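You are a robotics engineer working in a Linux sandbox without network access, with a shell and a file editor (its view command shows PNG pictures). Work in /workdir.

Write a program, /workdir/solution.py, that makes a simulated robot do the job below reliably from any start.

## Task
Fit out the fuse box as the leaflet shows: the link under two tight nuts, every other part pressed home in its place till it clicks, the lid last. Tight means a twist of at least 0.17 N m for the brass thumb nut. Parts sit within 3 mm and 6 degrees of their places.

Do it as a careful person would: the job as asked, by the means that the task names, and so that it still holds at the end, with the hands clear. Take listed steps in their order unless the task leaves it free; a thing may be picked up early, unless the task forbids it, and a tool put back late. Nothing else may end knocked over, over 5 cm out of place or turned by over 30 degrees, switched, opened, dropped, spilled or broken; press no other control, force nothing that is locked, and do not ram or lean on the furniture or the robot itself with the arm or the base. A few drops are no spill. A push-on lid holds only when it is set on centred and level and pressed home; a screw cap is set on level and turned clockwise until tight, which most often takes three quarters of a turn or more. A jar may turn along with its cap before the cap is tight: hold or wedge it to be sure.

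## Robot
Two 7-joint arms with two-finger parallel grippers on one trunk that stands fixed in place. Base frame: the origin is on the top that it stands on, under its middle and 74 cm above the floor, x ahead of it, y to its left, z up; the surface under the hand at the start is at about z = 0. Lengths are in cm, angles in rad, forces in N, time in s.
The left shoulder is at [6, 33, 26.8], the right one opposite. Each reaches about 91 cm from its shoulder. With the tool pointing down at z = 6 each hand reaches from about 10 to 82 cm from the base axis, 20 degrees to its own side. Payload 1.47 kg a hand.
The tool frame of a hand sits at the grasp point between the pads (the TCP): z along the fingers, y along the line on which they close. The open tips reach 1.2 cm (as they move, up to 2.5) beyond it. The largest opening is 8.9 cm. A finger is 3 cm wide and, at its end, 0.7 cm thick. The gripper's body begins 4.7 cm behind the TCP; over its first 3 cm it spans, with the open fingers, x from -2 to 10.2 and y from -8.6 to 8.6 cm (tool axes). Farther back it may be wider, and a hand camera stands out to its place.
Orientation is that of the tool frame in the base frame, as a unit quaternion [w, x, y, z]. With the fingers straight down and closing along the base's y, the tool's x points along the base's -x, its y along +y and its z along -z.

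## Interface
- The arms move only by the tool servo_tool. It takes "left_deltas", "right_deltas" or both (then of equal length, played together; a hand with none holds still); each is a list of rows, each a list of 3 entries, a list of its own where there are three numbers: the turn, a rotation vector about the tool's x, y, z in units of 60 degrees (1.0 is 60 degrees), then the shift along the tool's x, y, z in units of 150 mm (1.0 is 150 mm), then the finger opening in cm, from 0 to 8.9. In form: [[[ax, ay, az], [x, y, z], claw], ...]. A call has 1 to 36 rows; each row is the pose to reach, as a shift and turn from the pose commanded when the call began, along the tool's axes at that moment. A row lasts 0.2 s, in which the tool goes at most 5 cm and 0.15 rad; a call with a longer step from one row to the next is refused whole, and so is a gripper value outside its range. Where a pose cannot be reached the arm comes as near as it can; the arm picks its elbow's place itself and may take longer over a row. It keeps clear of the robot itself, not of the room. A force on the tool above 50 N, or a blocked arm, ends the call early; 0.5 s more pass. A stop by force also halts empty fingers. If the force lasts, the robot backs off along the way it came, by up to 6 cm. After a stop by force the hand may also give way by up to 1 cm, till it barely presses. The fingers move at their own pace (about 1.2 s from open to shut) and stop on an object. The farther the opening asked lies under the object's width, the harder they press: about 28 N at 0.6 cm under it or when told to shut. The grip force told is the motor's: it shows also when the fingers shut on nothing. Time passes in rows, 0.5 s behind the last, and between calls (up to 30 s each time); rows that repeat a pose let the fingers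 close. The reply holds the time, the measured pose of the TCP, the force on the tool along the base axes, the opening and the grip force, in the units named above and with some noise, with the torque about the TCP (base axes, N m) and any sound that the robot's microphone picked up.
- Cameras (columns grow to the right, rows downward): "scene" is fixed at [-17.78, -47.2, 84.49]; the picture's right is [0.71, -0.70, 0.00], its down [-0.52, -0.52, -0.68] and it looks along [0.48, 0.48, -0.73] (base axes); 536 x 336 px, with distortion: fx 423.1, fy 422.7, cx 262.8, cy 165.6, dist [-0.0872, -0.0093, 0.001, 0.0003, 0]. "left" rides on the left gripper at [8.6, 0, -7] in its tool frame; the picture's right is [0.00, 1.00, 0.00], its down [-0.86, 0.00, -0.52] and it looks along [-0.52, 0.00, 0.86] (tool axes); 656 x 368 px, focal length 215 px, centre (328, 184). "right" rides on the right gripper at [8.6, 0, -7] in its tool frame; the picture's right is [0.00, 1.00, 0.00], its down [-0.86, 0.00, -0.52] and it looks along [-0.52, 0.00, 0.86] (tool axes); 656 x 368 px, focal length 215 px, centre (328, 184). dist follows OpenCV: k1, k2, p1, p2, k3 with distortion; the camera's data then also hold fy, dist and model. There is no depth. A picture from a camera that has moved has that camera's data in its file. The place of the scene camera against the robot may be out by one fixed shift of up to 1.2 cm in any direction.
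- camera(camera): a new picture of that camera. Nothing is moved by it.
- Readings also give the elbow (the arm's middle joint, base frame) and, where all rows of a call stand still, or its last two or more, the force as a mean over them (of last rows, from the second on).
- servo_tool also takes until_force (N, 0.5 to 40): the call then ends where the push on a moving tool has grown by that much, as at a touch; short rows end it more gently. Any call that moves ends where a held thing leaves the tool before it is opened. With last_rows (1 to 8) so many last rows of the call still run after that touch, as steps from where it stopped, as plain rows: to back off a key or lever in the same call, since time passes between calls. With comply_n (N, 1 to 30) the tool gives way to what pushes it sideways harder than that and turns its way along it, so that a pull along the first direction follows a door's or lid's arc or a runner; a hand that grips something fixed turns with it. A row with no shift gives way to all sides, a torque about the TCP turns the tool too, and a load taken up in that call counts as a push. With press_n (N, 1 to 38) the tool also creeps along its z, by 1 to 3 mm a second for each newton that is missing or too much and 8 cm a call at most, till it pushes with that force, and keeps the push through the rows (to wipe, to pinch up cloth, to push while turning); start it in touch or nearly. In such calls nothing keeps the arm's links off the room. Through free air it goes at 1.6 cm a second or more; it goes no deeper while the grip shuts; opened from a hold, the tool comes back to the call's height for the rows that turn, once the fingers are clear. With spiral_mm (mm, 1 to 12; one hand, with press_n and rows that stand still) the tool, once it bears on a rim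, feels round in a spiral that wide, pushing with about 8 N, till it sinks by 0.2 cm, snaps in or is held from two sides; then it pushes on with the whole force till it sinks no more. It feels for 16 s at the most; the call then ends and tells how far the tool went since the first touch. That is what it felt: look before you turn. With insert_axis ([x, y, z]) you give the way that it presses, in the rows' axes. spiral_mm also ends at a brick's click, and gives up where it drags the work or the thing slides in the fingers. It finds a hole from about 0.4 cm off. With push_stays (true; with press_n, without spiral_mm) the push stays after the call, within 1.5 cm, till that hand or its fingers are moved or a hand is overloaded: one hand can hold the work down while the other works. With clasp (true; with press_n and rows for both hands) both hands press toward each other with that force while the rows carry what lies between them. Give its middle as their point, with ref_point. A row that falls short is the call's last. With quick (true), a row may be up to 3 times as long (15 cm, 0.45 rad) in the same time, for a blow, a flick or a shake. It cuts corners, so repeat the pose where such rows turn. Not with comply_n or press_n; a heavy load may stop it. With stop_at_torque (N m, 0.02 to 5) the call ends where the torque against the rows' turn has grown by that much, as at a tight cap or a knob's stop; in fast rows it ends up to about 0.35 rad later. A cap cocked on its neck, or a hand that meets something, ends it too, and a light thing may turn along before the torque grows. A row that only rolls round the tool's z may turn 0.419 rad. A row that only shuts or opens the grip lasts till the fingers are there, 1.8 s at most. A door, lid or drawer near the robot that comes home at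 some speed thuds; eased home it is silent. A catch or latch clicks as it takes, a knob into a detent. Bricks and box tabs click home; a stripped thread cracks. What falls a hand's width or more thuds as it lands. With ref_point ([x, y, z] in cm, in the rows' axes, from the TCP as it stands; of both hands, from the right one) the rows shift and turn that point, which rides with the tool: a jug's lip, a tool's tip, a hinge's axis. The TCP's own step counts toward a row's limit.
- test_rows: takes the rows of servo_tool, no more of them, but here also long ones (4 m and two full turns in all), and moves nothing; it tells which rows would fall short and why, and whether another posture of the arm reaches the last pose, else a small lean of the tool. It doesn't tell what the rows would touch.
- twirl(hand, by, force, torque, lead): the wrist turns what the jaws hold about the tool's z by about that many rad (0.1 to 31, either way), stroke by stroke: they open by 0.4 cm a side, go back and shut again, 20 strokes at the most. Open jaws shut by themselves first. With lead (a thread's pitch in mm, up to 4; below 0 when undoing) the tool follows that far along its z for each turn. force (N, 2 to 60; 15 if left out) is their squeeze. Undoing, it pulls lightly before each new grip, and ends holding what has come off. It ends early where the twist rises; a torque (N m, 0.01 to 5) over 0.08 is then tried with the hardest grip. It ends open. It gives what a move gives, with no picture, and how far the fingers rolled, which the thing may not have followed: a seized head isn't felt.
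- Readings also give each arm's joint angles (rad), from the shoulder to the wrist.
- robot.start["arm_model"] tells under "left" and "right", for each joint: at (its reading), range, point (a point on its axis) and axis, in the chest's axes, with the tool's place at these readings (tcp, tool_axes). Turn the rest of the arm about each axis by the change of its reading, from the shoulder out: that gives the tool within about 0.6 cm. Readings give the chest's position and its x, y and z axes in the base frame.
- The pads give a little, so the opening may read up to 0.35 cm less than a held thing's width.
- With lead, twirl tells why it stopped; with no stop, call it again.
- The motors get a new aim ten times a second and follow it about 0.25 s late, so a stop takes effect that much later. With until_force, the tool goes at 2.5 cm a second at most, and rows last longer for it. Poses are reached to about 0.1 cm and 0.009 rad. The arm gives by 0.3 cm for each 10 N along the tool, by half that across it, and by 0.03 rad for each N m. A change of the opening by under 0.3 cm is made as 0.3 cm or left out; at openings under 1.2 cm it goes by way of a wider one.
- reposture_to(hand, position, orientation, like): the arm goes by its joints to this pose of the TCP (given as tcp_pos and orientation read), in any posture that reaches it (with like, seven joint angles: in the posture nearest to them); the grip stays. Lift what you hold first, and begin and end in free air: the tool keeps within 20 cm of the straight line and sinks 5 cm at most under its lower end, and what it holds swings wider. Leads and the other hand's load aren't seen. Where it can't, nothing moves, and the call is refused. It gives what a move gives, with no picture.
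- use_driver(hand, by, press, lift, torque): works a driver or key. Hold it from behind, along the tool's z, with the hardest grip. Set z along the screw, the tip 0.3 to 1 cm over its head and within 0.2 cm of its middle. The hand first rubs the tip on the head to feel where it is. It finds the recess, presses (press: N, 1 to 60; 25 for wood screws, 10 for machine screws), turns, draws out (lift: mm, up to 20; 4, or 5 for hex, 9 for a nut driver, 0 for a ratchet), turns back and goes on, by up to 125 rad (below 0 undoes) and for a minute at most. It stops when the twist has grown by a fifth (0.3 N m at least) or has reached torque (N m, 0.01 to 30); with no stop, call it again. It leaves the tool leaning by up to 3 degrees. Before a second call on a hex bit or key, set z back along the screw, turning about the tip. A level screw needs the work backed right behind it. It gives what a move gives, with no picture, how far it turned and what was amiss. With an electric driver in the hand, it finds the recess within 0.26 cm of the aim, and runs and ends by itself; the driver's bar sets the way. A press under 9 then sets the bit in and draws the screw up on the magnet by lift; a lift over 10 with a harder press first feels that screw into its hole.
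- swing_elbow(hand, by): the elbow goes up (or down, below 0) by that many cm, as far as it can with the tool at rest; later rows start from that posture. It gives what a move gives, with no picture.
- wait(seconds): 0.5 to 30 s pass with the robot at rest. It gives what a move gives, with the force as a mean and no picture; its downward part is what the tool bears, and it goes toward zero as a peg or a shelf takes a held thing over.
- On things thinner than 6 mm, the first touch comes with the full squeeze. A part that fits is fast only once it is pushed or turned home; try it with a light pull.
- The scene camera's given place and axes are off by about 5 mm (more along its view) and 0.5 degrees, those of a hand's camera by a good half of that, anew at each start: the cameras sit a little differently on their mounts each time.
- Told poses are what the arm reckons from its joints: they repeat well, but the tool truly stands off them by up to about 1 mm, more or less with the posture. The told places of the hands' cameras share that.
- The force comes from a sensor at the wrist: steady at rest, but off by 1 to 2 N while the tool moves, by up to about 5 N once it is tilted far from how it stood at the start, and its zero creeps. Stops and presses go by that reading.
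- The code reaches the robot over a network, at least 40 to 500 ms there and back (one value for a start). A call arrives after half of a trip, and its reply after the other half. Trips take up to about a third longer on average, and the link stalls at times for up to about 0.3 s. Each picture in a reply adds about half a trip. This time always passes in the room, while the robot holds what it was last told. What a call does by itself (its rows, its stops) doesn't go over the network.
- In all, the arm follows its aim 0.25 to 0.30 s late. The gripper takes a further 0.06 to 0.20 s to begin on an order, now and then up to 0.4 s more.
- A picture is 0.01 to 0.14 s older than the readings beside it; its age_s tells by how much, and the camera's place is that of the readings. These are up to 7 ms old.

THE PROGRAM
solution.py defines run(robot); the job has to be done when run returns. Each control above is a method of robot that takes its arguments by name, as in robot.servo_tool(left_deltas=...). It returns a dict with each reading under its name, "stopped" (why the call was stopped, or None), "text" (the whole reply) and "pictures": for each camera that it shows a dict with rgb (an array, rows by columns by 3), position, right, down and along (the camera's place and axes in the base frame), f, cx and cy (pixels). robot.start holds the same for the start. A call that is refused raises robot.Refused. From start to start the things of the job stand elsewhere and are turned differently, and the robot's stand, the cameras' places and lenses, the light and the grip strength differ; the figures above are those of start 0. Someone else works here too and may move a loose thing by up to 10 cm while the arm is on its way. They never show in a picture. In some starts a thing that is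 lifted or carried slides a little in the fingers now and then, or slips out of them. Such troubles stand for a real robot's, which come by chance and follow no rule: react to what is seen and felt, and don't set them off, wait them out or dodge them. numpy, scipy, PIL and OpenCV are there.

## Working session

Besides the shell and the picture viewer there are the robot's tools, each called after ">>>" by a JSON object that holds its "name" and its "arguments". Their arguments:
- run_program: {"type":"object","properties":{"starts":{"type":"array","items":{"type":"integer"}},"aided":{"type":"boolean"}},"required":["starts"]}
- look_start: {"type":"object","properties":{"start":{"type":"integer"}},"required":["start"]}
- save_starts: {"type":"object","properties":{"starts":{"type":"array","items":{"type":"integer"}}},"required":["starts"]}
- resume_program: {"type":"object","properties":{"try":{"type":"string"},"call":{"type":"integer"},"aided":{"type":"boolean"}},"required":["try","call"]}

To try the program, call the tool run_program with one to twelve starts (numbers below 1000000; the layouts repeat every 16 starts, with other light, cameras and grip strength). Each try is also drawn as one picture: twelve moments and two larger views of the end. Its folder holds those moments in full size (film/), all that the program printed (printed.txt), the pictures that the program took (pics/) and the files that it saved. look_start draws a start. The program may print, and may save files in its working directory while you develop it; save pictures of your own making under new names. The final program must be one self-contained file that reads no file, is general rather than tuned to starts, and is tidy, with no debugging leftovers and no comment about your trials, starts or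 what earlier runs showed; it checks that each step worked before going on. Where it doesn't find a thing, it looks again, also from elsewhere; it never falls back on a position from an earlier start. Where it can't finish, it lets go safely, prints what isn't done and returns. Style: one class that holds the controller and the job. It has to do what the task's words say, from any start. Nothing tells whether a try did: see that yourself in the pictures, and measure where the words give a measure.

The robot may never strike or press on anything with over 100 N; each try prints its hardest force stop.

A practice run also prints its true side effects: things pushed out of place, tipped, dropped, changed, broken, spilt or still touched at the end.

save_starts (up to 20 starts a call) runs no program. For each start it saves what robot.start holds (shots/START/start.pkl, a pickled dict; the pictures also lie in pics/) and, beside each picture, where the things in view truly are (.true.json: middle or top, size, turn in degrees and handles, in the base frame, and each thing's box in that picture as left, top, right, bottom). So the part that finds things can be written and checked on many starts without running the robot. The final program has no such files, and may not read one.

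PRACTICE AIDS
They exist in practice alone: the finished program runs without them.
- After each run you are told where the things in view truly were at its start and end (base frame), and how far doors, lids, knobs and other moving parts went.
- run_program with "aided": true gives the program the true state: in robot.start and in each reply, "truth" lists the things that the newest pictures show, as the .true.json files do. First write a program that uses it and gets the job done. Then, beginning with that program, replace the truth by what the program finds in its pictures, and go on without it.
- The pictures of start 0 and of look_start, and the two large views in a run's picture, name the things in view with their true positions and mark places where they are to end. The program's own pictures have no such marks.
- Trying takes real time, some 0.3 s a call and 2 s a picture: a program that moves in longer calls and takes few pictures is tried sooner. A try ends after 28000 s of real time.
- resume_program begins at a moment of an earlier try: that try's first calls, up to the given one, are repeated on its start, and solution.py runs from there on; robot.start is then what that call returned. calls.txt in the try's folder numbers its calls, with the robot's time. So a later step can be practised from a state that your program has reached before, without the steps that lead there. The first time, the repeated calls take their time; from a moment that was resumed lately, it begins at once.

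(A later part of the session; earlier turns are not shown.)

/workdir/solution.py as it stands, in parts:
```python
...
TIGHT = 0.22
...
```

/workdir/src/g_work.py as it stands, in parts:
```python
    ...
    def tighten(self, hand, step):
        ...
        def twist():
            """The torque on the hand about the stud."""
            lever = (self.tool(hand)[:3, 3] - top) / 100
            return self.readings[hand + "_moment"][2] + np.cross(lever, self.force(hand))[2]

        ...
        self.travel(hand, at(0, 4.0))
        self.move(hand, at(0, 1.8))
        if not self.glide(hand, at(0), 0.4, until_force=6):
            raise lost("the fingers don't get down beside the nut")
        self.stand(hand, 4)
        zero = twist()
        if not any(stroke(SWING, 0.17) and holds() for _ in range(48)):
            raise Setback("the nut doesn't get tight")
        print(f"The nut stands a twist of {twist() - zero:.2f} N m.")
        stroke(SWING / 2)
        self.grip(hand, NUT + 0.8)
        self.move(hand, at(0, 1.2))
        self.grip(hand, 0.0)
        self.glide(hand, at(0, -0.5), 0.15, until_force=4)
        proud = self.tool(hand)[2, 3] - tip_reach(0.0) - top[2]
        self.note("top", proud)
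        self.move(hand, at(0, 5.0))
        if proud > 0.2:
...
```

```bash
cd /workdir && python3 - <<'E'
p='src/g_work.py'
s=open(p).read()
s=s.replace('''        print(f"The nut stands a twist of {twist() - zero:.2f} N m.")\n''','''        print(f"The nut has stopped a stroke at a twist of {TIGHT} N m.")\n''')
open(p,'w').write(s)
E
./mkfinal && sed -n 1,380p solution.py
```

```text
2280 solution.py
"""Fit out the fuse box with two arms.

Loose parts lie on their sides. One hand picks a part up by its edges and hands it to the
other, which takes it by its top and presses it into its socket. Everything is found by fitting
solid models to pictures of the hand cameras, which are calibrated on the box at the start.

Lengths are in cm. A pose is a 4 x 4 matrix. A part's own frame has its origin in the middle of
its top, z toward its pins and x along its socket's slots.
"""
import contextlib
import functools
import itertools
from types import SimpleNamespace

import cv2
import numpy as np
from scipy.optimize import least_squares
from scipy.spatial.transform import Rotation

HANDS = ("left", "right")
SIDE = {"left": 1.0, "right": -1.0}
OTHER = {"left": "right", "right": "left"}
X, Y, Z = np.eye(3)
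WIDE = 8.9


# ---------------------------------------------------------------------------------- poses

def pose(rotation=None, position=None):
    result = np.eye(4)
    if rotation is not None:
        result[:3, :3] = rotation
    if position is not None:
        result[:3, 3] = position
    return result


def shift(x=0.0, y=0.0, z=0.0):
    return pose(position=(x, y, z))


def turn(axis, degrees):
    return pose(cv2.Rodrigues(np.asarray(axis, float) * np.radians(degrees))[0])


def nudge(change):
    """The pose made of a shift and a rotation vector."""
    return pose(cv2.Rodrigues(np.array(change[3:6], float))[0], change[:3])


def inverse(frame):
    return pose(frame[:3, :3].T, -frame[:3, :3].T @ frame[:3, 3])


def place(frame, points):
    return np.asarray(points, float) @ frame[:3, :3].T + frame[:3, 3]


def unit(vector):
    vector = np.asarray(vector, float)
    return vector / np.maximum(np.linalg.norm(vector, axis=-1, keepdims=True), 1e-9)


def axes(z_axis, x_hint, position=None):
    """The pose with this z whose x is as near to the hint as it can be."""
    z_axis = unit(z_axis)
    y_axis = unit(np.cross(z_axis, x_hint))
    return pose(np.column_stack([np.cross(y_axis, z_axis), y_axis, z_axis]), position)


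def rotation_vector(frame):
    return Rotation.from_matrix(frame[:3, :3]).as_rotvec()


def gap(first, second):
    """Distance and angle (degrees) between two poses."""
    cosine = (np.trace(first[:3, :3].T @ second[:3, :3]) - 1) / 2
    return np.linalg.norm(first[:3, 3] - second[:3, 3]), np.degrees(np.arccos(np.clip(cosine, -1, 1)))


def within(first, second, distance, degrees):
    return max(np.divide(gap(first, second), (distance, degrees))) < 1


def line(start, end, step):
    """Poses at even steps on the straight way from one pose to another, as many as one call takes at most."""
    change = inverse(start) @ end
    change = np.r_[change[:3, 3], rotation_vector(change)]
    count = min(34, int(max(np.linalg.norm(change[:3]) / step, np.linalg.norm(change[3:]) / 0.13)) + 1)
    return [start @ nudge(change * i / count) for i in range(1, count + 1)]


DOWN = turn(Y, 180)
CAMERA = shift(8.6, 0, -7) @ axes((-0.518, 0, 0.855), Y)


def upright(position, yaw=0.0, pitch=0.0):
    """A tool pose with the fingers down; pitch swings them forward, away from the camera."""
    return shift(*position) @ turn(Z, yaw) @ turn(Y, -pitch) @ DOWN


def heading(tool):
    """The yaw with which upright gives a pose like this one."""
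    return np.degrees(np.arctan2(-tool[0, 1], tool[1, 1]))


def looking_at(target, distance, yaw, slant):
    """The tool pose whose camera sees the target from that far, slanted from straight above."""
    tool = upright(target, yaw, slant - 31.2)
    return shift(*(-tool[:3, :3] @ (CAMERA[:3, 3] + distance * CAMERA[:3, 2]))) @ tool


# --------------------------------------------------------------------------------- solids

def prism(outline, z_range, material=None, smooth=False):
    """A convex solid along z over a counterclockwise outline."""
    outline = np.asarray(outline, float)
    sides = np.roll(outline, -1, axis=0) - outline
    normals = unit(np.column_stack([sides[:, 1], -sides[:, 0], np.zeros(len(sides))]))
    offsets = np.r_[(normals[:, :2] * outline).sum(1), -z_range[0], z_range[1]]
    corners = np.vstack([np.column_stack([outline, np.full(len(outline), z)]) for z in z_range])
    return SimpleNamespace(normals=np.vstack([normals, -Z, Z]), offsets=offsets, corners=corners,
                           material=material, smooth=smooth)


def block(x_range, y_range, z_range, material=None):
    (x0, x1), (y0, y1) = sorted(x_range), sorted(y_range)
    return prism([(x0, y0), (x1, y0), (x1, y1), (x0, y1)], sorted(z_range), material)


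def slab(width, depth, z_range, material=None, x=0.0, y=0.0):
    return block((x - width / 2, x + width / 2), (y - depth / 2, y + depth / 2), z_range, material)


def rod(radius, z_range, material=None, x=0.0, y=0.0, sides=16):
    angles = np.arange(sides) * 2 * np.pi / sides
    outline = np.column_stack([x + radius * np.cos(angles), y + radius * np.sin(angles)])
    return prism(outline, z_range, material, smooth=True)


def moved(solids, frame):
    result = []
    for solid in solids:
        normals = solid.normals @ frame[:3, :3].T
        result.append(SimpleNamespace(
            normals=normals, offsets=solid.offsets + normals @ frame[:3, 3],
            corners=place(frame, solid.corners), material=solid.material, smooth=solid.smooth))
    return result


def clearance(points, solids):
    """For each point, a lower bound of its distance to the solids (below 0 inside one)."""
    result = np.full(len(points), 99.0)
    for solid in solids:
        result = np.minimum(result, (points @ solid.normals.T - solid.offsets).max(1))
    return result


def hidden(points, eye, solids):
    """Whether an opaque solid lies between the eye and each point."""
    rays = points - eye
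    limit = 1 - 0.03 / np.linalg.norm(rays, axis=1)
    result = np.zeros(len(points), bool)
    for solid in (solid for solid in solids if solid.material != "clear"):
        rate = rays @ solid.normals.T
        rate[np.abs(rate) < 1e-9] = 1e-9
        cut = (solid.offsets - solid.normals @ eye) / rate
        enter = np.where(rate < 0, cut, 0).max(1)
        leave = np.where(rate > 0, cut, np.inf).min(1)
        result |= (enter < leave) & (enter < limit)
    return result


def spaced(start, end, step):
    """The middles of equal pieces of a line, and the length of one piece."""
    length = np.linalg.norm(end - start)
    count = max(1, round(length / step))
    return start + (end - start) * ((np.arange(count) + 0.5) / count)[:, None], length / count


def face_samples(solid, step):
    """Rows of point, normal and area that cover a prism."""
    count = len(solid.corners) // 2
    low, high = solid.corners[:count], solid.corners[count:]
    rows = []
    for i in range(count):
        spots, width = spaced(low[i], low[(i + 1) % count], step)
        rises, height = spaced(np.zeros(3), high[i] - low[i], step)
        rows += [[*(p + rise), *solid.normals[i], width * height] for p in spots for rise in rises]
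    least, size = low.min(0), np.ptp(low, axis=0)
    spots, width = spaced(least, least + X * size[0], step)
    across, depth = spaced(np.zeros(3), Y * size[1], step)
    for point in (p + offset for p in spots for offset in across):
        if (solid.normals[:count] @ point < solid.offsets[:count]).all():
            rows.append([*point, *-Z, width * depth])
            rows.append([*(point + high[0] - low[0]), *Z, width * depth])
    return np.array(rows)


def edge_samples(solid, step):
    """Rows of point, direction, both faces' normals, length and sharpness along a prism's edges."""
    count = len(solid.corners) // 2
    low, high = solid.corners[:count], solid.corners[count:]
    rows = []
    for i in range(count):
        j = (i + 1) % count
        for start, end, other, sharp in ((low[i], low[j], -Z, True), (high[i], high[j], Z, True),
                                         (low[j], high[j], solid.normals[j], not solid.smooth)):
            spots, length = spaced(start, end, step)
            rows += [[*p, *unit(end - start), *solid.normals[i], *other, length, sharp] for p in spots]
    return np.array(rows)


def shape(solids, step=0.4, **properties):
    """A model of a thing: its solids, with samples of their outer faces and edges."""
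    faces, edges, materials = [], [], []
    for solid in solids:
        others = [other for other in solids if other is not solid]
        rows = face_samples(solid, step)
        faces.append(rows[clearance(rows[:, :3], others) > 0.01])
        rows = edge_samples(solid, step)
        alike = [other for other in others if other.material == solid.material]
        edges.append(rows[(clearance(rows[:, :3], alike) > 0.02) & (clearance(rows[:, :3], others) > -0.005)])
        materials += [solid.material] * len(faces[-1])
    corners = np.vstack([solid.corners for solid in solids])
    low, high = corners.min(0), corners.max(0)
    return SimpleNamespace(solids=solids, faces=np.vstack(faces), edges=np.vstack(edges), materials=materials,
                           corners=corners, middle=(low + high) / 2, size=high - low,
                           hull=block(*zip(low, high)), **properties)


# ------------------------------------------------------------------------------ the robot

def tip_reach(opening):
    """How far the fingertips reach beyond the TCP; they swing on links."""
    return np.sqrt(5.5 ** 2 - (opening / 2 - 0.9) ** 2) - 3.0


def finger_solids(opening):
    inner, tip = opening / 2, tip_reach(opening)
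    pieces = ((1.5, 0.0, 0.7, 0.0, 5.2), (0.65, 0.7, 1.3, 0.9, 4.2), (1.5, 0.4, 1.9, 3.9, 6.0),
              (1.0, 1.2, 3.5, 5.0, 8.0))
    return [block((-half, half), (side * (inner + y0), side * (inner + y1)), (tip - z0, tip - z1), "black")
            for side in (-1, 1) for half, y0, y1, z0, z1 in pieces]


def hand_solids(opening):
    return finger_solids(opening) + [slab(4.0, 7.0, (-7.7, -4.7)), slab(7.0, 11.0, (-15.0, -7.7)),
                                     slab(3.6, 3.6, (-10.2, -6.2), x=9.3)]


@functools.cache
def hand_spheres(opening):
    """Rows of centre and radius that cover a hand, finely at the fingertips."""
    inner, tip = opening / 2, tip_reach(opening)
    rows = []
    for side in (-1, 1):
        rows += [(x, side * (inner + y), tip - z, 0.0) for x in np.linspace(-1.5, 1.5, 7) for y in (0, 0.35, 0.7)
                 for z in (0, 0.45, 0.9, 1.5, 2.2, 3.0)]
        rows += [(x, side * (inner + 1.3), tip - z, 0.0) for x in (-0.65, 0, 0.65) for z in (0.9, 1.5, 2.2, 3.0)]
        rows += [(x, side * (inner + 1.1), tip - 4.6, 0.8) for x in (-0.8, 0.8)]
        rows += [(0, side * (inner + 2.6), tip - 6.1, 1.1), (0, side * (inner / 2 + 5), -6.8, 1.8),
                 (0, side * 1.5, -6.7, 2.1), (0, side * 2.0, -10.5, 3.9), (0, side * 5.0, -16.5, 2.0)]
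    rows += [(9.2, 0, -8.0, 2.4), (6.5, 0, -10.8, 1.3), (-5.2, 0, -10.5, 2.4),
             (0, 0, -15, 4.3), (0, 0, -20, 4.5), (0, 0, -25, 5.0)]
    return np.array(rows)


def body_spheres(opening):
    """The spheres of a hand without its fingertips."""
    spheres = hand_spheres(round(opening, 1))
    return spheres[spheres[:, 3] > 0]


def arm_chain(model, chest):
    """An arm's joints in the base frame."""
    low, high = np.array(model["range"]).T
    joint_axes = unit(model["axis"])
    return SimpleNamespace(
        at=np.array(model["at"]), low=low + 0.08, high=high - 0.08, axes=joint_axes,
        points=np.array(model["point"]) + chest, cross=np.cross(np.eye(3), joint_axes[:, None]),
        tool=axes(model["tool_axes"][2], model["tool_axes"][0], np.array(model["tcp"]) + chest))


def forward(chain, angles):
    """The tool's pose, and each joint's point and axis."""
    change = (angles - chain.at)[:, None, None]
    turns = np.eye(3) + np.sin(change) * chain.cross + (1 - np.cos(change)) * chain.cross @ chain.cross
    rotation, position = np.eye(3), np.zeros(3)
    points, joint_axes = np.empty((7, 3)), np.empty((7, 3))
    for i in range(7):
        points[i], joint_axes[i] = rotation @ chain.points[i] + position, rotation @ chain.axes[i]
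        rotation = rotation @ turns[i]
        position = points[i] - rotation @ chain.points[i]
    return pose(rotation, position) @ chain.tool, points, joint_axes


def converge(chain, target, angles, slack=0.0, elbow_up=0.0):
    """Damped least squares toward the target, with the joints' ranges widened by slack; the angles and what is left."""
    low, high = chain.low - slack, chain.high + slack
    for _ in range(40):
        tool, points, joint_axes = forward(chain, angles)
        error = np.r_[(target[:3, 3] - tool[:3, 3]) / 30, rotation_vector(target @ inverse(tool))]
        jacobian = np.vstack([np.cross(joint_axes, tool[:3, 3] - points).T / 30, joint_axes.T])
        free = np.ones(7)
        for _ in range(2):
            active = jacobian * free
            solver = active.T @ np.linalg.inv(active @ active.T + 3e-4 * np.eye(6))
            wish = -elbow_up * angles * (np.arange(7) == 2) * free
            step = solver @ (error - active @ wish) + wish
            free = free * ~(((angles >= high) & (step > 0)) | ((angles <= low) & (step < 0)))
        angles = np.clip(angles + step * min(1.0, 0.5 / max(np.abs(step).max(), 1e-9)), low, high)
        if np.abs(step).max() < 3e-3:
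            break
    return angles, np.linalg.norm(error)


def posture(chain, side, target):
    """Joint angles with the elbow up that reach the target, or None."""
    wrist = place(target, (0, 0, -22)) - chain.points[0]
    angles = np.array([-side * np.arctan2(wrist[1], wrist[0]), 0.0, 0.0, 1.9, 0.0, 1.2, 0.0])
    roll = forward(chain, angles)[0][:3, :3].T @ target[:3, 0]
    angles[6] = side * -np.arctan2(roll[1], roll[0])
    wrist_only = np.eye(7)[6]
    angles, _ = converge(chain, target, angles, 9 * wrist_only, 0.5)
    angles[6] = np.clip((angles[6] + np.pi) % (2 * np.pi) - np.pi, chain.low[6] + 0.05, chain.high[6] - 0.05)
    angles, error = converge(chain, target, angles, -0.05 * wrist_only, 0.5)
    return angles if error < 4e-3 else None


def pieces(chain, start, end):
    """Postures that cut an even turning of the joints into pieces in which the tool goes fairly straight."""
    for count in (1, 2, 3, 4):
        path = np.array([forward(chain, angles)[0][:3, 3] for angles in np.linspace(start, end, 4 * count + 1)])
        straight = np.vstack([np.linspace(one, two, 4, endpoint=False) for one, two in zip(path[::4], path[4::4])])
        bulge = path[:-1] - straight
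        if np.linalg.norm(bulge, axis=1).max() < 15 and bulge[:, 2].min() > -3.5:
            break
    return np.linspace(start, end, count + 1)[1:]


def strain(angles):
    """How awkward a posture is: 0 unless the arm leans far back, folds up, stretches or twists its elbow aside."""
    return np.maximum(0, [-0.8 - angles[1], angles[3] - 2.95, 1.0 - angles[3], abs(angles[2]) - 0.3]) @ (4, 10, 5, 2)


def arm_spheres(chain, angles):
    """Spheres over the upper arm, and spheres over the forearm and wrist."""
    _, points, _ = forward(chain, angles)
    upper = [(*(points[1] + share * (points[3] - points[1])), 7.5) for share in (0, 0.33, 0.66, 1)]
    fore = [(*(points[3] + share * (points[4] - points[3])), 7.0) for share in (0.25, 0.5, 0.75, 1)]
    return np.array(upper), np.array(fore)


def sphere_gap(first, second):
    distances = np.linalg.norm(first[:, None, :3] - second[None, :, :3], axis=2)
    return (distances - first[:, None, 3] - second[None, :, 3]).min()


def carried(frame, spheres):
    return np.column_stack([place(frame, spheres[:, :3]), spheres[:, 3]])


def room_left(spheres, solids):
    """The least distance of the spheres from the solids."""
    return (clearance(spheres[:, :3], solids) - spheres[:, 3]).min()


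ROBOT_SOLIDS = [rod(5.2, (0, 11)), slab(14.0, 5.0, (7, 12), x=-1.5), slab(14.0, 5.0, (10, 80), x=-5.0)] + [
    solid for y in (-33, 33)
    for solid in (rod(6.6, (0, 1.5), x=6, y=y), rod(5.0, (0, 18), x=6, y=y), slab(8, 6, (0, 6), x=-1, y=y))]
KEEP_OUT = ROBOT_SOLIDS + [rod(7.0, (3.35, 18), x=7.5, y=y) for y in (-33, 33)]


# ------------------------------------------------------------------- the box and its parts

FLOOR = 3.53
FUSE_SOCKETS = [(x, 8.8 - 2.4 * i) for x in (0.3, -4.5) for i in range(6)]
RELAY_SOCKETS = [(4.7, 8.0 - 4.0 * i) for i in range(5)]
STUDS = [(0.42, -7.38), (-4.58, -7.38)]
```

```bash
cd /workdir && sed -n 380,1060p solution.py
```

```text
STUDS = [(0.42, -7.38), (-4.58, -7.38)]
SLOTS = np.array([(x, y, FLOOR, 1.3) for x, y in FUSE_SOCKETS]
                 + [(x, y + side, FLOOR, 1.1) for x, y in RELAY_SOCKETS for side in (-0.8, 0.8)])
BOX_SOLIDS = [slab(18.0, 24.9, (0, 0.8), "plate"), slab(14.8, 21.1, (0, 2.45), "black"),
              slab(13.8, 20.0, (0, 3.5), "black"), block((-6.3, 6.5), (-4.1, 9.8), (0, 4.1), "black"),
              block((2.9, 6.5), (-9.8, 9.8), (0, 4.1), "black")] + [
    solid for x, y in STUDS for solid in (rod(0.85, (0, 4.6), "black", x, y), rod(0.3, (0, 6.15), "gold", x, y))]
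BOX_MARKINGS = ([slab(2 * half + 0.3, 0.7, (3.4, FLOOR), None, x, y) for x, y, _, half in SLOTS]
                + [slab(1.3, 7.0, (0.7, 0.82), None, x=-8.2)]
                + [rod(0.45, (0.7, 0.9), None, x, y) for x in (-8.1, 8.1) for y in (-11.5, 11.5)])
TABLE = block((-50, 150), (-150, 150), (-5, 0))
WALL = block((39.5, 60), (-150, 150), (0, 150))

# Hue (degrees), saturation and brightness against the lit table, each with its spread.
COLOURS = {
    "table": (240, 110, 0.02, 0.035, 0.85, 0.26),
    "white": (240, 110, 0.03, 0.035, 0.95, 0.32),
    "silver": (240, 110, 0.04, 0.05, 0.98, 0.42),
    "black": (240, 110, 0.08, 0.10, 0.25, 0.38),
    "grey": (218, 12, 0.11, 0.04, 0.50, 0.18),
    "clear": (227, 15, 0.055, 0.025, 0.95, 0.18),
    "cream": (48, 8, 0.12, 0.05, 0.92, 0.26),
    "plate": (24, 8, 0.28, 0.12, 0.39, 0.30),
    "gold": (45, 3, 0.50, 0.13, 0.88, 0.42),
    "copper": (21, 3, 0.45, 0.08, 0.85, 0.32),
    "brown": (20, 4, 0.45, 0.13, 0.48, 0.28),
    "purple": (266, 6, 0.49, 0.10, 0.70, 0.28),
    "red": (2, 3, 0.71, 0.12, 0.68, 0.30),
    "orange": (25, 3, 0.80, 0.11, 0.85, 0.22),
    "yellow": (48, 3, 0.82, 0.10, 0.92, 0.20),
    "green": (139, 6, 0.58, 0.11, 0.58, 0.22),
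    "blue": (221, 5, 0.70, 0.11, 0.76, 0.22),
}


def part(solids, marks, grip, depth, rolls=(0,), step=0.4):
    """A part whose first solid is its body; set in, it is held along the axis grip, that deep from its top."""
    return shape(solids, step, marks=marks, grip=grip, depth=depth, rolls=rolls, round=solids[0].smooth)


def blades(start, material):
    return [slab(0.8, 0.1, (start, start + 1.24), material, x=x) for x in (-0.8, 0.8)]


def pins(start):
    return [slab(0.64, 0.1, (start, start + 1.12), "gold", x, y) for x in (-0.65, 0.65) for y in (-0.8, 0.8)]


SHAPES = {
    **{f"{colour} fuse": part([slab(2.84, 0.86, (0, 2.14), colour)] + blades(2.14, "silver"), (colour,), Y, 0.9)
       for colour in ("red", "orange", "yellow", "green", "blue")},
    **{f"{colour} relay": part([slab(2.75, 2.75, (0, 2.55), colour)] + pins(2.55), (colour, "gold"), X, 1.1, (0, 90))
       for colour in ("brown", "white", "black", "purple")},
    "flasher": part([rod(1.4, (0, 2.45), "silver"), rod(1.42, (2.45, 2.85), "black")] + pins(2.85),
                    ("silver", "gold"), X, 1.2, (0, 45, 90, 135)),
    "puller": part([slab(1.5, 0.8, (0, 2.13), "white"), slab(2.85, 0.9, (2.13, 2.83), "white")] + blades(2.83, "white"),
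                   ("white",), Y, 1.3),
    "link": part([slab(2.1, 1.7, (0, 1.38), "red"), slab(4.0, 1.35, (1.38, 1.58), "copper")]
                 + [rod(0.96, (1.37, 1.59), "copper", x) for x in (-2.5, 2.5)]
                 + [rod(0.35, (1.35, 1.61), None, x) for x in (-2.5, 2.5)], ("copper",), Y, 1.2),
    "nut": part([rod(1.12, (0, 1.12), "gold"), rod(0.66, (1.11, 1.5), "gold"), rod(0.3, (-0.01, 1.51))],
                ("gold",), Y, 0.9, step=0.25),
    "lid": part([slab(1.44, 5.9, (0, 1.7), "grey"), slab(14.25, 20.6, (1.7, 6.6), "clear")],
                ("grey",), X, 1.45, step=0.6),
}
HANDLE = shape([slab(1.44, 5.9, (0, 1.7))], 0.4)
PALE = ("white relay", "flasher", "puller")
STANDING = ("link", "nut", "lid")


class Step:
    """A part's place: its kind, and its pose in the box's frame when its body rests at that height."""

    def __init__(self, kind, x, y, base):
        model = SHAPES[kind]
        length = model.size[2] if kind in STANDING else max(
            solid.corners[:, 2].max() for solid in model.solids if np.ptp(solid.corners[:, 1]) > 0.5)
        self.kind, self.seat = kind, shift(x, y, base + length) @ DOWN


def row(kinds, sockets):
    return [Step(kind, *socket, 3.62) for kind, socket in zip(kinds, sockets) if kind]


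# The leaflet's steps in their order; each row of sockets runs from left to right.
LEAFLET_STEPS = [
    [Step("link", *np.mean(STUDS, axis=0), 4.6)],
    [Step("nut", *stud, 4.9) for stud in STUDS],
    row(("brown relay", "white relay", "flasher", "black relay", "purple relay"), RELAY_SOCKETS),
    row(("red fuse", "yellow fuse", "green fuse", "blue fuse", "orange fuse", "puller"), FUSE_SOCKETS[:6]),
    row(("green fuse", "orange fuse", None, "yellow fuse", "red fuse", "blue fuse"), FUSE_SOCKETS[6:]),
    [Step("lid", 0.0, 0.0, 2.45)],
]


def rack_shape(width, depth, places, sides, length, kinds):
    """A rack with the places at which parts of some kinds may stand in its slots."""
    return shape([slab(width, depth, (0, 1.65), "cream")]
                 + [slab(length, 0.3, (-0.01, 1.0), None, x, y + side) for x, y in places for side in sides],
                 0.7, places=places, kinds=kinds)


# What stands about the box: each shape with its usual pose in the box's frame.
RACKS = [(rack_shape(10.0, 16.8, list(itertools.product((-2.5, 2.5), np.arange(-7, 7.1, 2.8))), (0,), 2.6,
                     ("fuse", "puller")), shift(-4.1, -27.0, 1.65) @ DOWN),
         (rack_shape(4.4, 23.0, [(0, 4.6 * i) for i in range(-2, 3)], (-0.8, 0.8), 2.2, ("relay", "flasher")),
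          shift(8.9, -28.5, 1.65) @ DOWN)]
LEAFLET = (shape([slab(18.0, 42.2, (0, 0.05), "white", x=-9.5),
                  slab(6.9, 9.6, (-0.02, 0.04), "black", -5.0, -13.4)], 1.0),
           shift(18.6, 0, 0) @ turn(Y, -59.5) @ DOWN)
LEAFLET_STAND = block((-32, 0), (-21.4, 21.4), (-0.1, 14))


# -------------------------------------------------------------------------------- pictures

def project(view, points):
    """Pixel columns and rows of points; points behind the camera fall far outside."""
    local = (np.asarray(points, float) - view.frame[:3, 3]) @ view.frame[:3, :3]
    depth = local[..., 2:]
    return np.where(depth > 0.5, local[..., :2] / np.maximum(depth, 0.5) * view.focal + view.centre, -999.0)


def on_level(view, pixels, height):
    """Where the rays of pixels meet a level plane."""
    flat = (np.asarray(pixels, float) - view.centre) / view.focal
    rays = np.concatenate([flat, np.ones_like(flat[..., :1])], -1) @ view.frame[:3, :3].T
    eye = view.frame[:3, 3]
    return eye + rays * ((height - eye[2]) / np.minimum(rays[..., 2:], -1e-3))


def lookup(image, pixels):
    """The image at a grid of pixels, interpolated; 0 outside."""
    return cv2.remap(image, pixels.astype(np.float32), None, cv2.INTER_LINEAR)


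def paint(canvas, view, solids, value, grow=0):
    for solid in solids:
        local = place(inverse(view.frame), solid.corners)
        if local[:, 2].max() < 1:
            continue
        front, back = local[local[:, 2] >= 1], local[local[:, 2] < 1]
        share = (front[:, None, 2:] - 1) / (front[:, None, 2:] - back[None, :, 2:])
        local = np.vstack([front, (front[:, None] + share * (back[None] - front[:, None])).reshape(-1, 3)])
        pixels = local[:, :2] / local[:, 2:] * view.focal + view.centre
        hull = cv2.convexHull(np.round(pixels * 4).astype(np.int32))
        cv2.fillConvexPoly(canvas, hull, value, shift=2)
        if grow:
            cv2.polylines(canvas, [hull], True, value, 2 * grow, shift=2)


def make_view(picture, hand, tool, opening):
    """A picture with its told place; the mask `open` leaves out the hand that carries the camera."""
    told = axes(picture["along"], picture["right"], picture["position"])
    view = SimpleNamespace(rgb=picture["rgb"], hand=hand, tool=tool, opening=opening, told=told, frame=told,
                           focal=picture["f"], centre=np.array([picture["cx"], picture["cy"]]) - 0.5, maps={})
    view.open = np.ones(view.rgb.shape[:2], np.float32)
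    paint(view.open, view, moved(hand_solids(opening)[:-1], tool), 0.0, grow=9)
    return view


def tone(view):
    """A view's colours against those of the lit table."""
    return view.rgb / view.white


def table_colour(views):
    """The colour of the bare, lit table as these pictures show it."""
    colours = []
    for view in views:
        rows, columns = np.nonzero(view.open[::6, ::6])
        spots = on_level(view, np.column_stack([columns, rows]) * 6, 0.0)
        near = (np.abs(spots[:, 0] - 30) < 20) & (np.abs(spots[:, 1]) < 45)
        colours.append(cv2.blur(view.rgb, (3, 3))[::6, ::6][rows[near], columns[near]])
    colours = np.vstack(colours).astype(float)
    brightness = colours.sum(1)
    low, high = np.percentile(brightness, (50, 85))
    return np.median(colours[(brightness >= low) & (brightness <= high)], axis=0).astype(np.float32)


def level_grid(frame, half_x, half_y, step):
    """Points on the x-y plane of a frame, with x along the rows."""
    xs, ys = (np.arange(-round(half / step), round(half / step) + 1) * step for half in (half_x, half_y))
    grid = np.stack(np.broadcast_arrays(xs[:, None], ys[None, :], 0.0), -1)
    return place(frame, grid)


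def mosaic(views, grid, images):
    """The mean of some images, one for each view, at the points of a grid."""
    total, count = 0.0, 1e-3
    for view, image in zip(views, images):
        pixels = project(view, grid)
        total = total + lookup(image * view.open, pixels)
        count = count + lookup(view.open, pixels)
    return (total / count).astype(np.float32)


def slot_distance(points, half_length):
    """How far points lie outside the gold frame of a slot at the origin."""
    return np.maximum(np.abs(points[..., 0]) - half_length, np.abs(points[..., 1]) - 0.2)


def correlate(image, pattern, noise):
    """Normalised correlation that stays low where the image is flatter than the noise."""
    pattern = (pattern - pattern.mean()).astype(np.float32)
    flat = np.full_like(pattern, 1 / pattern.size)
    mean, square = (cv2.matchTemplate(power, flat, cv2.TM_CCORR) for power in (image, image ** 2))
    spread = np.sqrt(np.maximum(square - mean ** 2, 0) + noise ** 2)
    return cv2.matchTemplate(image, pattern, cv2.TM_CCORR) / (spread * pattern.std() * pattern.size)


def locate_box(views):
    """The rough pose of the box, from its gold slots on a dark ground; None if it isn't seen."""
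    def dark(view):
        return (cv2.blur(tone(view)[..., 2], (7, 7)) < 0.5).astype(np.float32)

    def gold(view):
        return np.clip(tone(view) @ np.float32([0.5, 0.5, -1]), 0, 0.25) * dark(view)

    step = 0.2
    grid = level_grid(shift(38, 0, FLOOR), 32, 60, step)
    darkness, glint = (cv2.GaussianBlur(mosaic(views, grid, map(feature, views)), (0, 0), 1.0)
                       for feature in (dark, gold))
    best = (0.85, None)
    for yaw in np.arange(-30, 30.1, 1.5):
        local = level_grid(turn(Z, -yaw), 12, 15, step)
        bars = np.min([slot_distance(local - slot[:3], slot[3]) for slot in SLOTS], axis=0)
        plate = (np.abs(local[..., 0]) < 8.2) & (np.abs(local[..., 1]) < 11.4)
        match = (correlate(glint, cv2.GaussianBlur((bars < 0.1).astype(np.float32), (0, 0), 1.5), 0.005)
                 + correlate(darkness, plate.astype(float), 0.1))
        row, column = np.unravel_index(match.argmax(), match.shape)
        if match.max() > best[0]:
            x, y, _ = grid[row + plate.shape[0] // 2, column + plate.shape[1] // 2]
            best = (match.max(), shift(x, y) @ turn(Z, yaw))
    return best[1]


def measure_slots(view, box, reach):
    """The slots that the view shows clearly within reach of their expected places, and their pixels."""
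    step = 0.04
    image = np.sqrt(view.rgb[..., :2].astype(np.float32).sum(2))
    matches = []
    for slot in SLOTS:
        pattern = np.exp(-(slot_distance(level_grid(np.eye(4), 1.6, 0.52, step), slot[3]) / 0.12) ** 2)
        grid = level_grid(box @ shift(*slot[:3]), 1.6 + reach, 0.52 + reach, step)
        matches.append(correlate(lookup(image, project(view, grid)), pattern, 0.1))
    offsets = level_grid(np.eye(4), reach, reach, step)
    common = offsets.reshape(-1, 3)[cv2.GaussianBlur(np.sum(np.maximum(matches, 0), axis=0), (0, 0), 2).argmax()]
    near = np.abs(offsets - common).max(2) < 0.35
    found, pixels = [], []
    for slot, match in zip(SLOTS, matches):
        peak = np.max(match * near)
        if peak > 0.55:
            weights = np.maximum(match - 0.9 * peak, 0) * near
            offset = np.tensordot(weights, offsets, 2) / weights.sum()
            found.append(slot[:3])
            pixels.append(project(view, place(box, slot[:3] + offset)))
    return np.reshape(found, (-1, 3)), np.reshape(pixels, (-1, 2))


def solve_mounts(views, sightings, box):
    """The box's pose, and for each hand its camera's error and the bias of its told place."""
    spread = np.r_[np.tile([0.3, 0.3, 0.5, 0.007, 0.007, 0.007, 0.06, 0.06, 0.06], 2), 2, 2, 0.05, 0.1,
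                   np.tile([0.025, 0.025, 0.02, 0.0007, 0.0007, 0.0007], len(views))]

    def unpack(scaled):
        values = scaled * spread
        mounts = {hand: nudge(values[9 * i:9 * i + 6]) for i, hand in enumerate(HANDS)}
        biases = {hand: shift(*values[9 * i + 6:9 * i + 9]) for i, hand in enumerate(HANDS)}
        return box @ nudge([*values[18:21], 0, 0, values[21]]), mounts, biases, values[22:].reshape(-1, 6)

    def misses(scaled):
        frame, mounts, biases, wobbles = unpack(scaled)
        rows = [scaled]
        for view, (slots, pixels), wobble in zip(views, sightings, wobbles):
            view.frame = biases[view.hand] @ view.told @ mounts[view.hand] @ nudge(wobble)
            rows.append((project(view, place(frame, slots)) - pixels).ravel() / 0.4)
        return np.concatenate(rows)

    solution = least_squares(misses, np.zeros(len(spread)), loss="soft_l1", max_nfev=25).x
    miss = np.median(np.abs(misses(solution)[len(spread):])) * 0.4
    return (*unpack(solution)[:3], miss)


# ------------------------------------------------------------------ fitting models to pictures

LEVELS = 48
EDGE_WAYS = 6
EDGE_WEIGHT = 5.0
DOUBT = 0.05
# Merits of a fit: above CLEAR a thing is surely there; pale things on pale ground may get no more than FAINT.
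CLEAR = 0.12
FAINT = 0.06


def first(row):
    return row[0]


def colour_table():
    """For each material, how likely it is at each colour bin."""
    level = ((np.arange(LEVELS, dtype=np.float32) + 0.5) / LEVELS) ** 2 * 2.2
    tones = np.stack(np.meshgrid(level, level, level, indexing="ij"), -1).reshape(-1, 1, 3)
    hue, saturation, value = cv2.cvtColor(tones, cv2.COLOR_RGB2HSV).reshape(-1, 3).T
    density = {}
    for name, (h, dh, s, ds, v, dv) in COLOURS.items():
        hue_spread = np.minimum(np.hypot(dh, 1.2 / (saturation * np.sqrt(value) + 1e-3)), 110)
        misses = ((((hue - h + 180) % 360 - 180) / hue_spread) ** 2 + ((saturation - s) / ds) ** 2
< truncated lines 308-399 >
..., weights) in zip(self.views, self.stacks, samples):
            if len(points):
                height = len(view.open)
                frames = (inverse(view.frame) @ motions).astype(np.float32)
                local = frames[:, :3, :3] @ points.T.astype(np.float32) + frames[:, :3, 3:]
                scale = np.float32(view.focal) / np.maximum(local[:, 2], 0.5)
                columns, rows = (local[:, i] * scale + np.float32(view.centre[i]) for i in (0, 1))
                columns[(rows < 0) | (rows > height - 1)] = -9
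                rows += (layers * height).astype(np.float32)
                sunk = np.maximum(-0.1 - motions[:, 2, :3] @ points.T - motions[:, 2, 3:], 0)
                total += (cv2.remap(stack, columns, rows, cv2.INTER_LINEAR) - 4 * sunk) @ weights
        return total

    def score(self, frame):
        return self.scores(self.samples(frame), np.eye(4)[None])[0]

    def merits(self, frame):
        """How well the views bear out a pose: the mean strength of its edges, and its share of right colours."""
        edges, length, agreed, area = 0.0, 0.0, 0.0, 0.0
        for view, stack, (points, layers, weights) in zip(self.views, self.stacks, self.samples(frame)):
            if len(points):
                pixels = project(view, points)[None]
                weights = weights * lookup(view.open, pixels)[0]
                on_edge = layers < EDGE_WAYS
                edges += (weights * on_edge) @ lookup(stack, pixels + np.outer(layers, (0, len(view.open))))[0]
                length += weights @ on_edge
                area += weights @ ~on_edge
                for i, name in enumerate(self.names):
                    fits = np.minimum(3 * likely(view, name) / likely(view, "any"), 1)
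                    agreed += (weights * (layers == EDGE_WAYS + i)) @ lookup(fits, pixels)[0]
        return edges / max(length, 30), agreed / max(area, 2)

    def motions(self, frame, changes):
        """Shifts and turns about the model's middle, as a stack of poses."""
        middle = place(frame, self.model.middle)
        result = np.tile(np.eye(4), (len(changes), 1, 1))
        result[:, :3, :3] = Rotation.from_rotvec(changes[:, 3:]).as_matrix()
        result[:, :3, 3] = middle - result[:, :3, :3] @ middle + changes[:, :3]
        return result

    def scan(self, frame, shifts):
        """The best of some shifts of a pose, with its score."""
        motions = self.motions(frame, np.column_stack([shifts, np.zeros_like(shifts)]))
        samples = self.samples(frame)
        scores = np.concatenate([self.scores(samples, motions[i:i + 200]) for i in range(0, len(motions), 200)])
        return scores.max(), motions[scores.argmax()] @ frame

    def refine(self, frame, freedom, rounds=2):
        """Climb to the best pose nearby; the rows of freedom are the steps (shift and turn) to explore."""
        freedom = np.array(freedom, float)
        for _ in range(rounds):
            samples = self.samples(frame)
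            mean, spread = np.zeros(len(freedom)), np.eye(len(freedom))
            for _ in range(6):
                tries = self.rng.multivariate_normal(mean, spread, 16 * len(freedom), method="cholesky")
                scores = self.scores(samples, self.motions(frame, tries @ freedom))
                best = tries[np.argsort(-scores)[:len(tries) // 6]]
                spread = 0.7 * (best - mean).T @ (best - mean) / len(best) + 0.2 * spread
                mean = best.mean(0)
            frame = self.motions(frame, (mean @ freedom)[None])[0] @ frame
            freedom = freedom * 0.45
        return self.score(frame), frame

    def sweep(self, frame, reach, yaws, step=0.5):
        """The best pose of a thing that stands on the table, within reach (along x and y) of a guess."""
        shifts = level_grid(np.eye(4), *reach, step).reshape(-1, 3)
        turns = self.motions(frame, np.outer(np.radians(yaws), np.eye(6)[5]))
        found = sorted((self.scan(motion @ frame, shifts) for motion in turns), key=first, reverse=True)
        freedom = np.diag([step, step, 0, 0, 0, 2 * step / self.model.size.max()])[[0, 1, 5]]
        return max((self.refine(frame, freedom, 3) for _, frame in found[:3]), key=first)

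    def search(self, spot, reach=0.9, keep=5):
        """The best pose about a spot among all the ways in which the thing may rest."""
        steps = np.arange(-reach, reach + 0.01, 0.3)
        shifts = np.array(list(itertools.product(steps, steps, (-0.5, 0, 0.5, 1.0))))
        found = [self.scan(shift(*spot) @ rest @ shift(*-self.model.middle), shifts) for rest in rests(self.model)]
        found = [self.refine(frame, FREE, 2) for _, frame in sorted(found, key=first, reverse=True)[:keep]]
        return max((self.refine(frame, FREE, 3) for _, frame in sorted(found, key=first, reverse=True)[:2]), key=first)


def rests(model):
    """Turns of a thing that lies, stands, or stands on its head."""
    lying = [turn(Z, yaw) @ turn(Y, 90) @ turn(Z, 90 + roll) for roll in model.rolls for yaw in range(0, 360, 20)]
    return lying + [turn(Z, yaw) @ way for way in (DOWN, np.eye(4)) for yaw in range(0, 180, 20)]


FREE = np.diag([0.25, 0.25, 0.25, 0.14, 0.14, 0.14])
ON_TABLE = FREE[[0, 1, 5]]
NUT_OVER = shift(z=1.12) @ turn(X, 180)


class Thing:
    """A part at a pose, with how well the pictures bore that out."""

    def __init__(self, kind, frame, merit=1.0):
        self.kind, self.shape, self.pose, self.merit = kind, SHAPES[kind], frame, merit
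        self.reviewed = False

    @property
    def middle(self):
        return place(self.pose, self.shape.middle)


class Held(Thing):
    """A part in a hand, posed in the tool's frame; use tells what the grip is good for: set, pass or move."""

    def __init__(self, kind, frame, width, use):
        super().__init__(kind, frame)
        self.width, self.use, self.setbacks = width, use, 0


def sees(view, spot, solids):
    in_picture = lookup(view.open, project(view, spot)[None, None])[0, 0] > 0.5
    return in_picture and not hidden(spot[None], view.frame[:3, 3], solids)[0]


def nearest_views(views, spot, solids, count):
    """Indices of the views that show a spot best."""
    def cost(i):
        local = place(inverse(views[i].frame), spot)
        return np.linalg.norm(local) * (1 + np.abs(local[:2]).max() / max(local[2], 1) / 3)

    return sorted((i for i, view in enumerate(views) if sees(view, spot, solids)), key=cost)[:count]


def surface(grid, solids):
    """The grid, raised onto the low things that stand on the table."""
    flat = grid.reshape(-1, 3).copy()
    for solid in solids:
        top = solid.corners[:, 2].max()
        if top < 6.55:
            inside = clearance(flat * (1, 1, 0) + (0, 0, top - 0.02), [solid]) < 0
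            flat[inside, 2] = np.maximum(flat[inside, 2], top)
    return flat.reshape(grid.shape)


def peaks(image, count):
    """Indices of the strongest blobs of about a part's size."""
    image = cv2.GaussianBlur(image, (0, 0), 2.0) - cv2.GaussianBlur(image, (0, 0), 8.0)
    rows, columns = np.nonzero((image >= cv2.dilate(image, np.ones((9, 9)))) & (image > 0.03))
    return [(rows[i], columns[i]) for i in np.argsort(-image[rows, columns])[:count]]


def levelled(model, frame, floor=0.0):
    """The nearest pose in which a thing rests flat on a level floor."""
    up = frame[2, :3]
    if model.round and abs(up[2]) < 0.7:
        face, depth = unit(up * (1, 1, 0)), model.size[0] / 2
    else:
        axis = np.abs(up).argmax()
        face, depth = np.eye(3)[axis] * np.sign(up[axis]), model.size[axis] / 2
    normal, middle = frame[:3, :3] @ face, place(frame, model.middle)
    righting = turn(unit(np.cross(normal, Z)), np.degrees(np.arccos(min(normal[2], 1))))
    return shift(middle[0], middle[1], floor + depth) @ righting @ pose(frame[:3, :3]) @ shift(*-model.middle)


def settle(fitter, frame, known):
    """The pose made level if the thing seems to rest flat on the table or a known solid, else as it is."""
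    model = fitter.model
    level = levelled(model, frame, surface(place(frame, model.middle) * (1, 1, 0), known)[2])
    distance, angle = gap(level @ shift(*model.middle), frame @ shift(*model.middle))
    if distance > 0.3 or angle > 11:
        return frame
    freedom = [*ON_TABLE, *([np.r_[0, 0, 0, level[:3, 2] * 0.2]] if model.round else [])]
    score, level = fitter.refine(level, np.array(freedom) * 0.5)
    return level if score > 0.88 * fitter.score(frame) else frame


def examine_lid(views, known, spot, grounds, guesses):
    """The lid as the views show it about a spot: standing on the table, or else wherever its handle is."""
    fitter, handle = (Fitter(model, views, known, spot, grounds) for model in (SHAPES["lid"], HANDLE))
    _, frame = fitter.sweep(shift(spot[0], spot[1], fitter.model.size[2]) @ DOWN, (2, 2), range(0, 180, 6))
    standing = Thing("lid", frame, np.prod(fitter.merits(frame)))
    if standing.merit > 0.15:
        return standing
    layers = [level_grid(shift(z=height), 2.7, 2.7, 0.27).reshape(-1, 3) for height in np.arange(-4.4, 3, 0.55)]
    found = [handle.scan(shift(*spot[:2], 11) @ turn(Z, yaw) @ DOWN, np.vstack(layers)) for yaw in range(0, 180, 6)]
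    guesses = [*guesses, *(frame for _, frame in sorted(found, key=first)[-4:])]
    _, frame = max((handle.refine(frame, FREE * scale, 3) for frame in guesses for scale in (0.4, 1.2)), key=first)
    merit, lever = handle.merits(frame)[0], place(frame, fitter.model.middle) - place(frame, HANDLE.middle)
    pivots = np.array([np.r_[np.cross(way, lever), way] for way in np.eye(3) * 0.04])
    _, frame = max((fitter.refine(frame, pivots * scale, 4) for scale in (0.5, 1, 2)), key=first)
    perched = Thing("lid", frame, min(merit, 1.5 * fitter.merits(frame)[0]) * (frame[2, 2] < -0.7))
    return max(standing, perched, key=lambda thing: thing.merit)


def examine(kind, views, known, spot, grounds=None, reach=0.9, guesses=()):
    """The thing of that kind as the views show it about a spot."""
    if kind == "lid":
        return examine_lid(views, known, spot, grounds, guesses)
    fitter = Fitter(SHAPES[kind], views, known, spot, grounds)
    found = [fitter.search(spot, reach)]
    found += [fitter.refine(guess, FREE * scale, 3) for guess in guesses for scale in (0.3, 0.7)]
    frame = max(found, key=first)[1]
    if kind == "nut" and frame[2, 2] > 0.7:
        frame = fitter.refine(frame @ NUT_OVER, FREE * 0.3)[1]
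    frame = settle(fitter, frame, known)
    return Thing(kind, frame, np.prod(fitter.merits(frame)))


def shows_collar(views, frame):
    """Whether a standing nut is upside down: its plain top is evenly shaded, the side with the collar isn't."""
    ring = level_grid(np.eye(4), 0.95, 0.95, 0.06).reshape(-1, 3)
    ring = ring[np.abs(np.linalg.norm(ring, axis=1) - 0.725) < 0.205]
    plane, ripples = ring + Z, []
    for view in views:
        shade = np.log(cv2.GaussianBlur(tone(view).sum(2), (0, 0), 0.6) + 0.05)
        shade = lookup(shade, project(view, place(frame, ring))[None])[0]
        ripples.append(np.std(shade - plane @ np.linalg.lstsq(plane, shade, rcond=None)[0]))
    return min(ripples) > 0.034


def examine_rack(kind, rack, views, known):
    """The things of that kind that may stand in a rack's slots, by what the views show."""
    model, result = SHAPES[kind], []
    for x, y in rack.shape.places:
        frame = rack.pose @ shift(x, y, 1.05 - model.size[2])
        spot = place(frame, model.middle)
        chosen = [views[i] for i in nearest_views(views, spot, known, 4)]
        if len(chosen) > 1:
            fitter = Fitter(model, chosen, known, spot)
            _, frame = fitter.refine(frame, np.diag([0.2, 0.15, 0.1, 0, 0, 0.04])[[0, 1, 2, 5]])
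            result.append(Thing(kind, frame, (1.5 if kind in PALE else 1.0) * np.prod(fitter.merits(frame))))
    return result


def solids_of(things):
    return [solid for thing in things for solid in moved(thing.shape.solids, thing.pose)]


def stray_edges(view, known):
    """For each pixel, the strength of an edge that belongs to none of the known solids."""
    bare = np.ones_like(view.open)
    paint(bare, view, known, 0.0, grow=3)
    return 4 * np.maximum(np.max(edge_maps(view), axis=0) - 0.1, 0) * bare


def detect(views, known, racks, wanted, grid, placed, mistakes):
    """The things of the wanted kinds that the views show over a grid, besides those placed or seen by mistake."""
    found, wanted = [], list(wanted)
    ground_grid = surface(grid, known) + 0.9 * Z
    for attempt in range(4):
        solids = known + solids_of(found)
        grounds = [explained(view, solids) for view in views]
        candidates = []
        for kind in sorted(set(wanted) - set(() if attempt else PALE)):
            spots = grid + (6, 10, 8, 12)[attempt] * Z if kind == "lid" else ground_grid
            clues = [(sum(np.maximum(support(view, mark, ground), 0) for mark in SHAPES[kind].marks)
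                      for view, ground in zip(views, grounds))]
            clues += [(stray_edges(view, solids) for view in views)] if kind in PALE else []
            tries = wanted.count(kind) + attempt + 1
            for index in (index for images in clues for index in peaks(mosaic(views, spots, images), tries)):
                chosen = nearest_views(views, spots[index], known, 4)
                if len(chosen) > 1:
                    candidates.append(examine(kind, [views[i] for i in chosen], solids, spots[index],
                                              [grounds[i] for i in chosen], 1.5 if kind in PALE else 0.9))
            for rack in racks if attempt == 1 else ():
                candidates += examine_rack(kind, rack, views, solids) if kind.endswith(rack.shape.kinds) else []
        count = len(found)
        for thing in sorted(candidates, key=lambda thing: -thing.merit):
            taken = (found + [other for other in placed if other.kind == thing.kind or thing.kind in PALE]
                     + [other for other in mistakes if other.kind == thing.kind])
            if thing.kind in wanted and thing.merit > 0.1 and all(
                    np.linalg.norm(thing.middle - other.middle) > 1.6 for other in taken):
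                found.append(thing)
                wanted.remove(thing.kind)
        if not wanted or attempt and len(found) == count:
            break
    return found


def locate_fixture(model, guess, views, known, reach):
    """The pose of a rack or the leaflet, which stand near their usual places."""
    points = place(guess, model.edges[:, :3])
    shown = [lookup(view.open, project(view, points)[None])[0]
             @ (1 / np.linalg.norm(points - view.frame[:3, 3], axis=1)) for view in views]
    fitter = Fitter(model, [views[i] for i in np.argsort(shown)[-5:]], known, place(guess, model.middle))
    return fitter.sweep(guess, reach, range(-15, 16, 3), 0.7)[1]


# -------------------------------------------------------------------------------- grasping

PAD = 1.5
```

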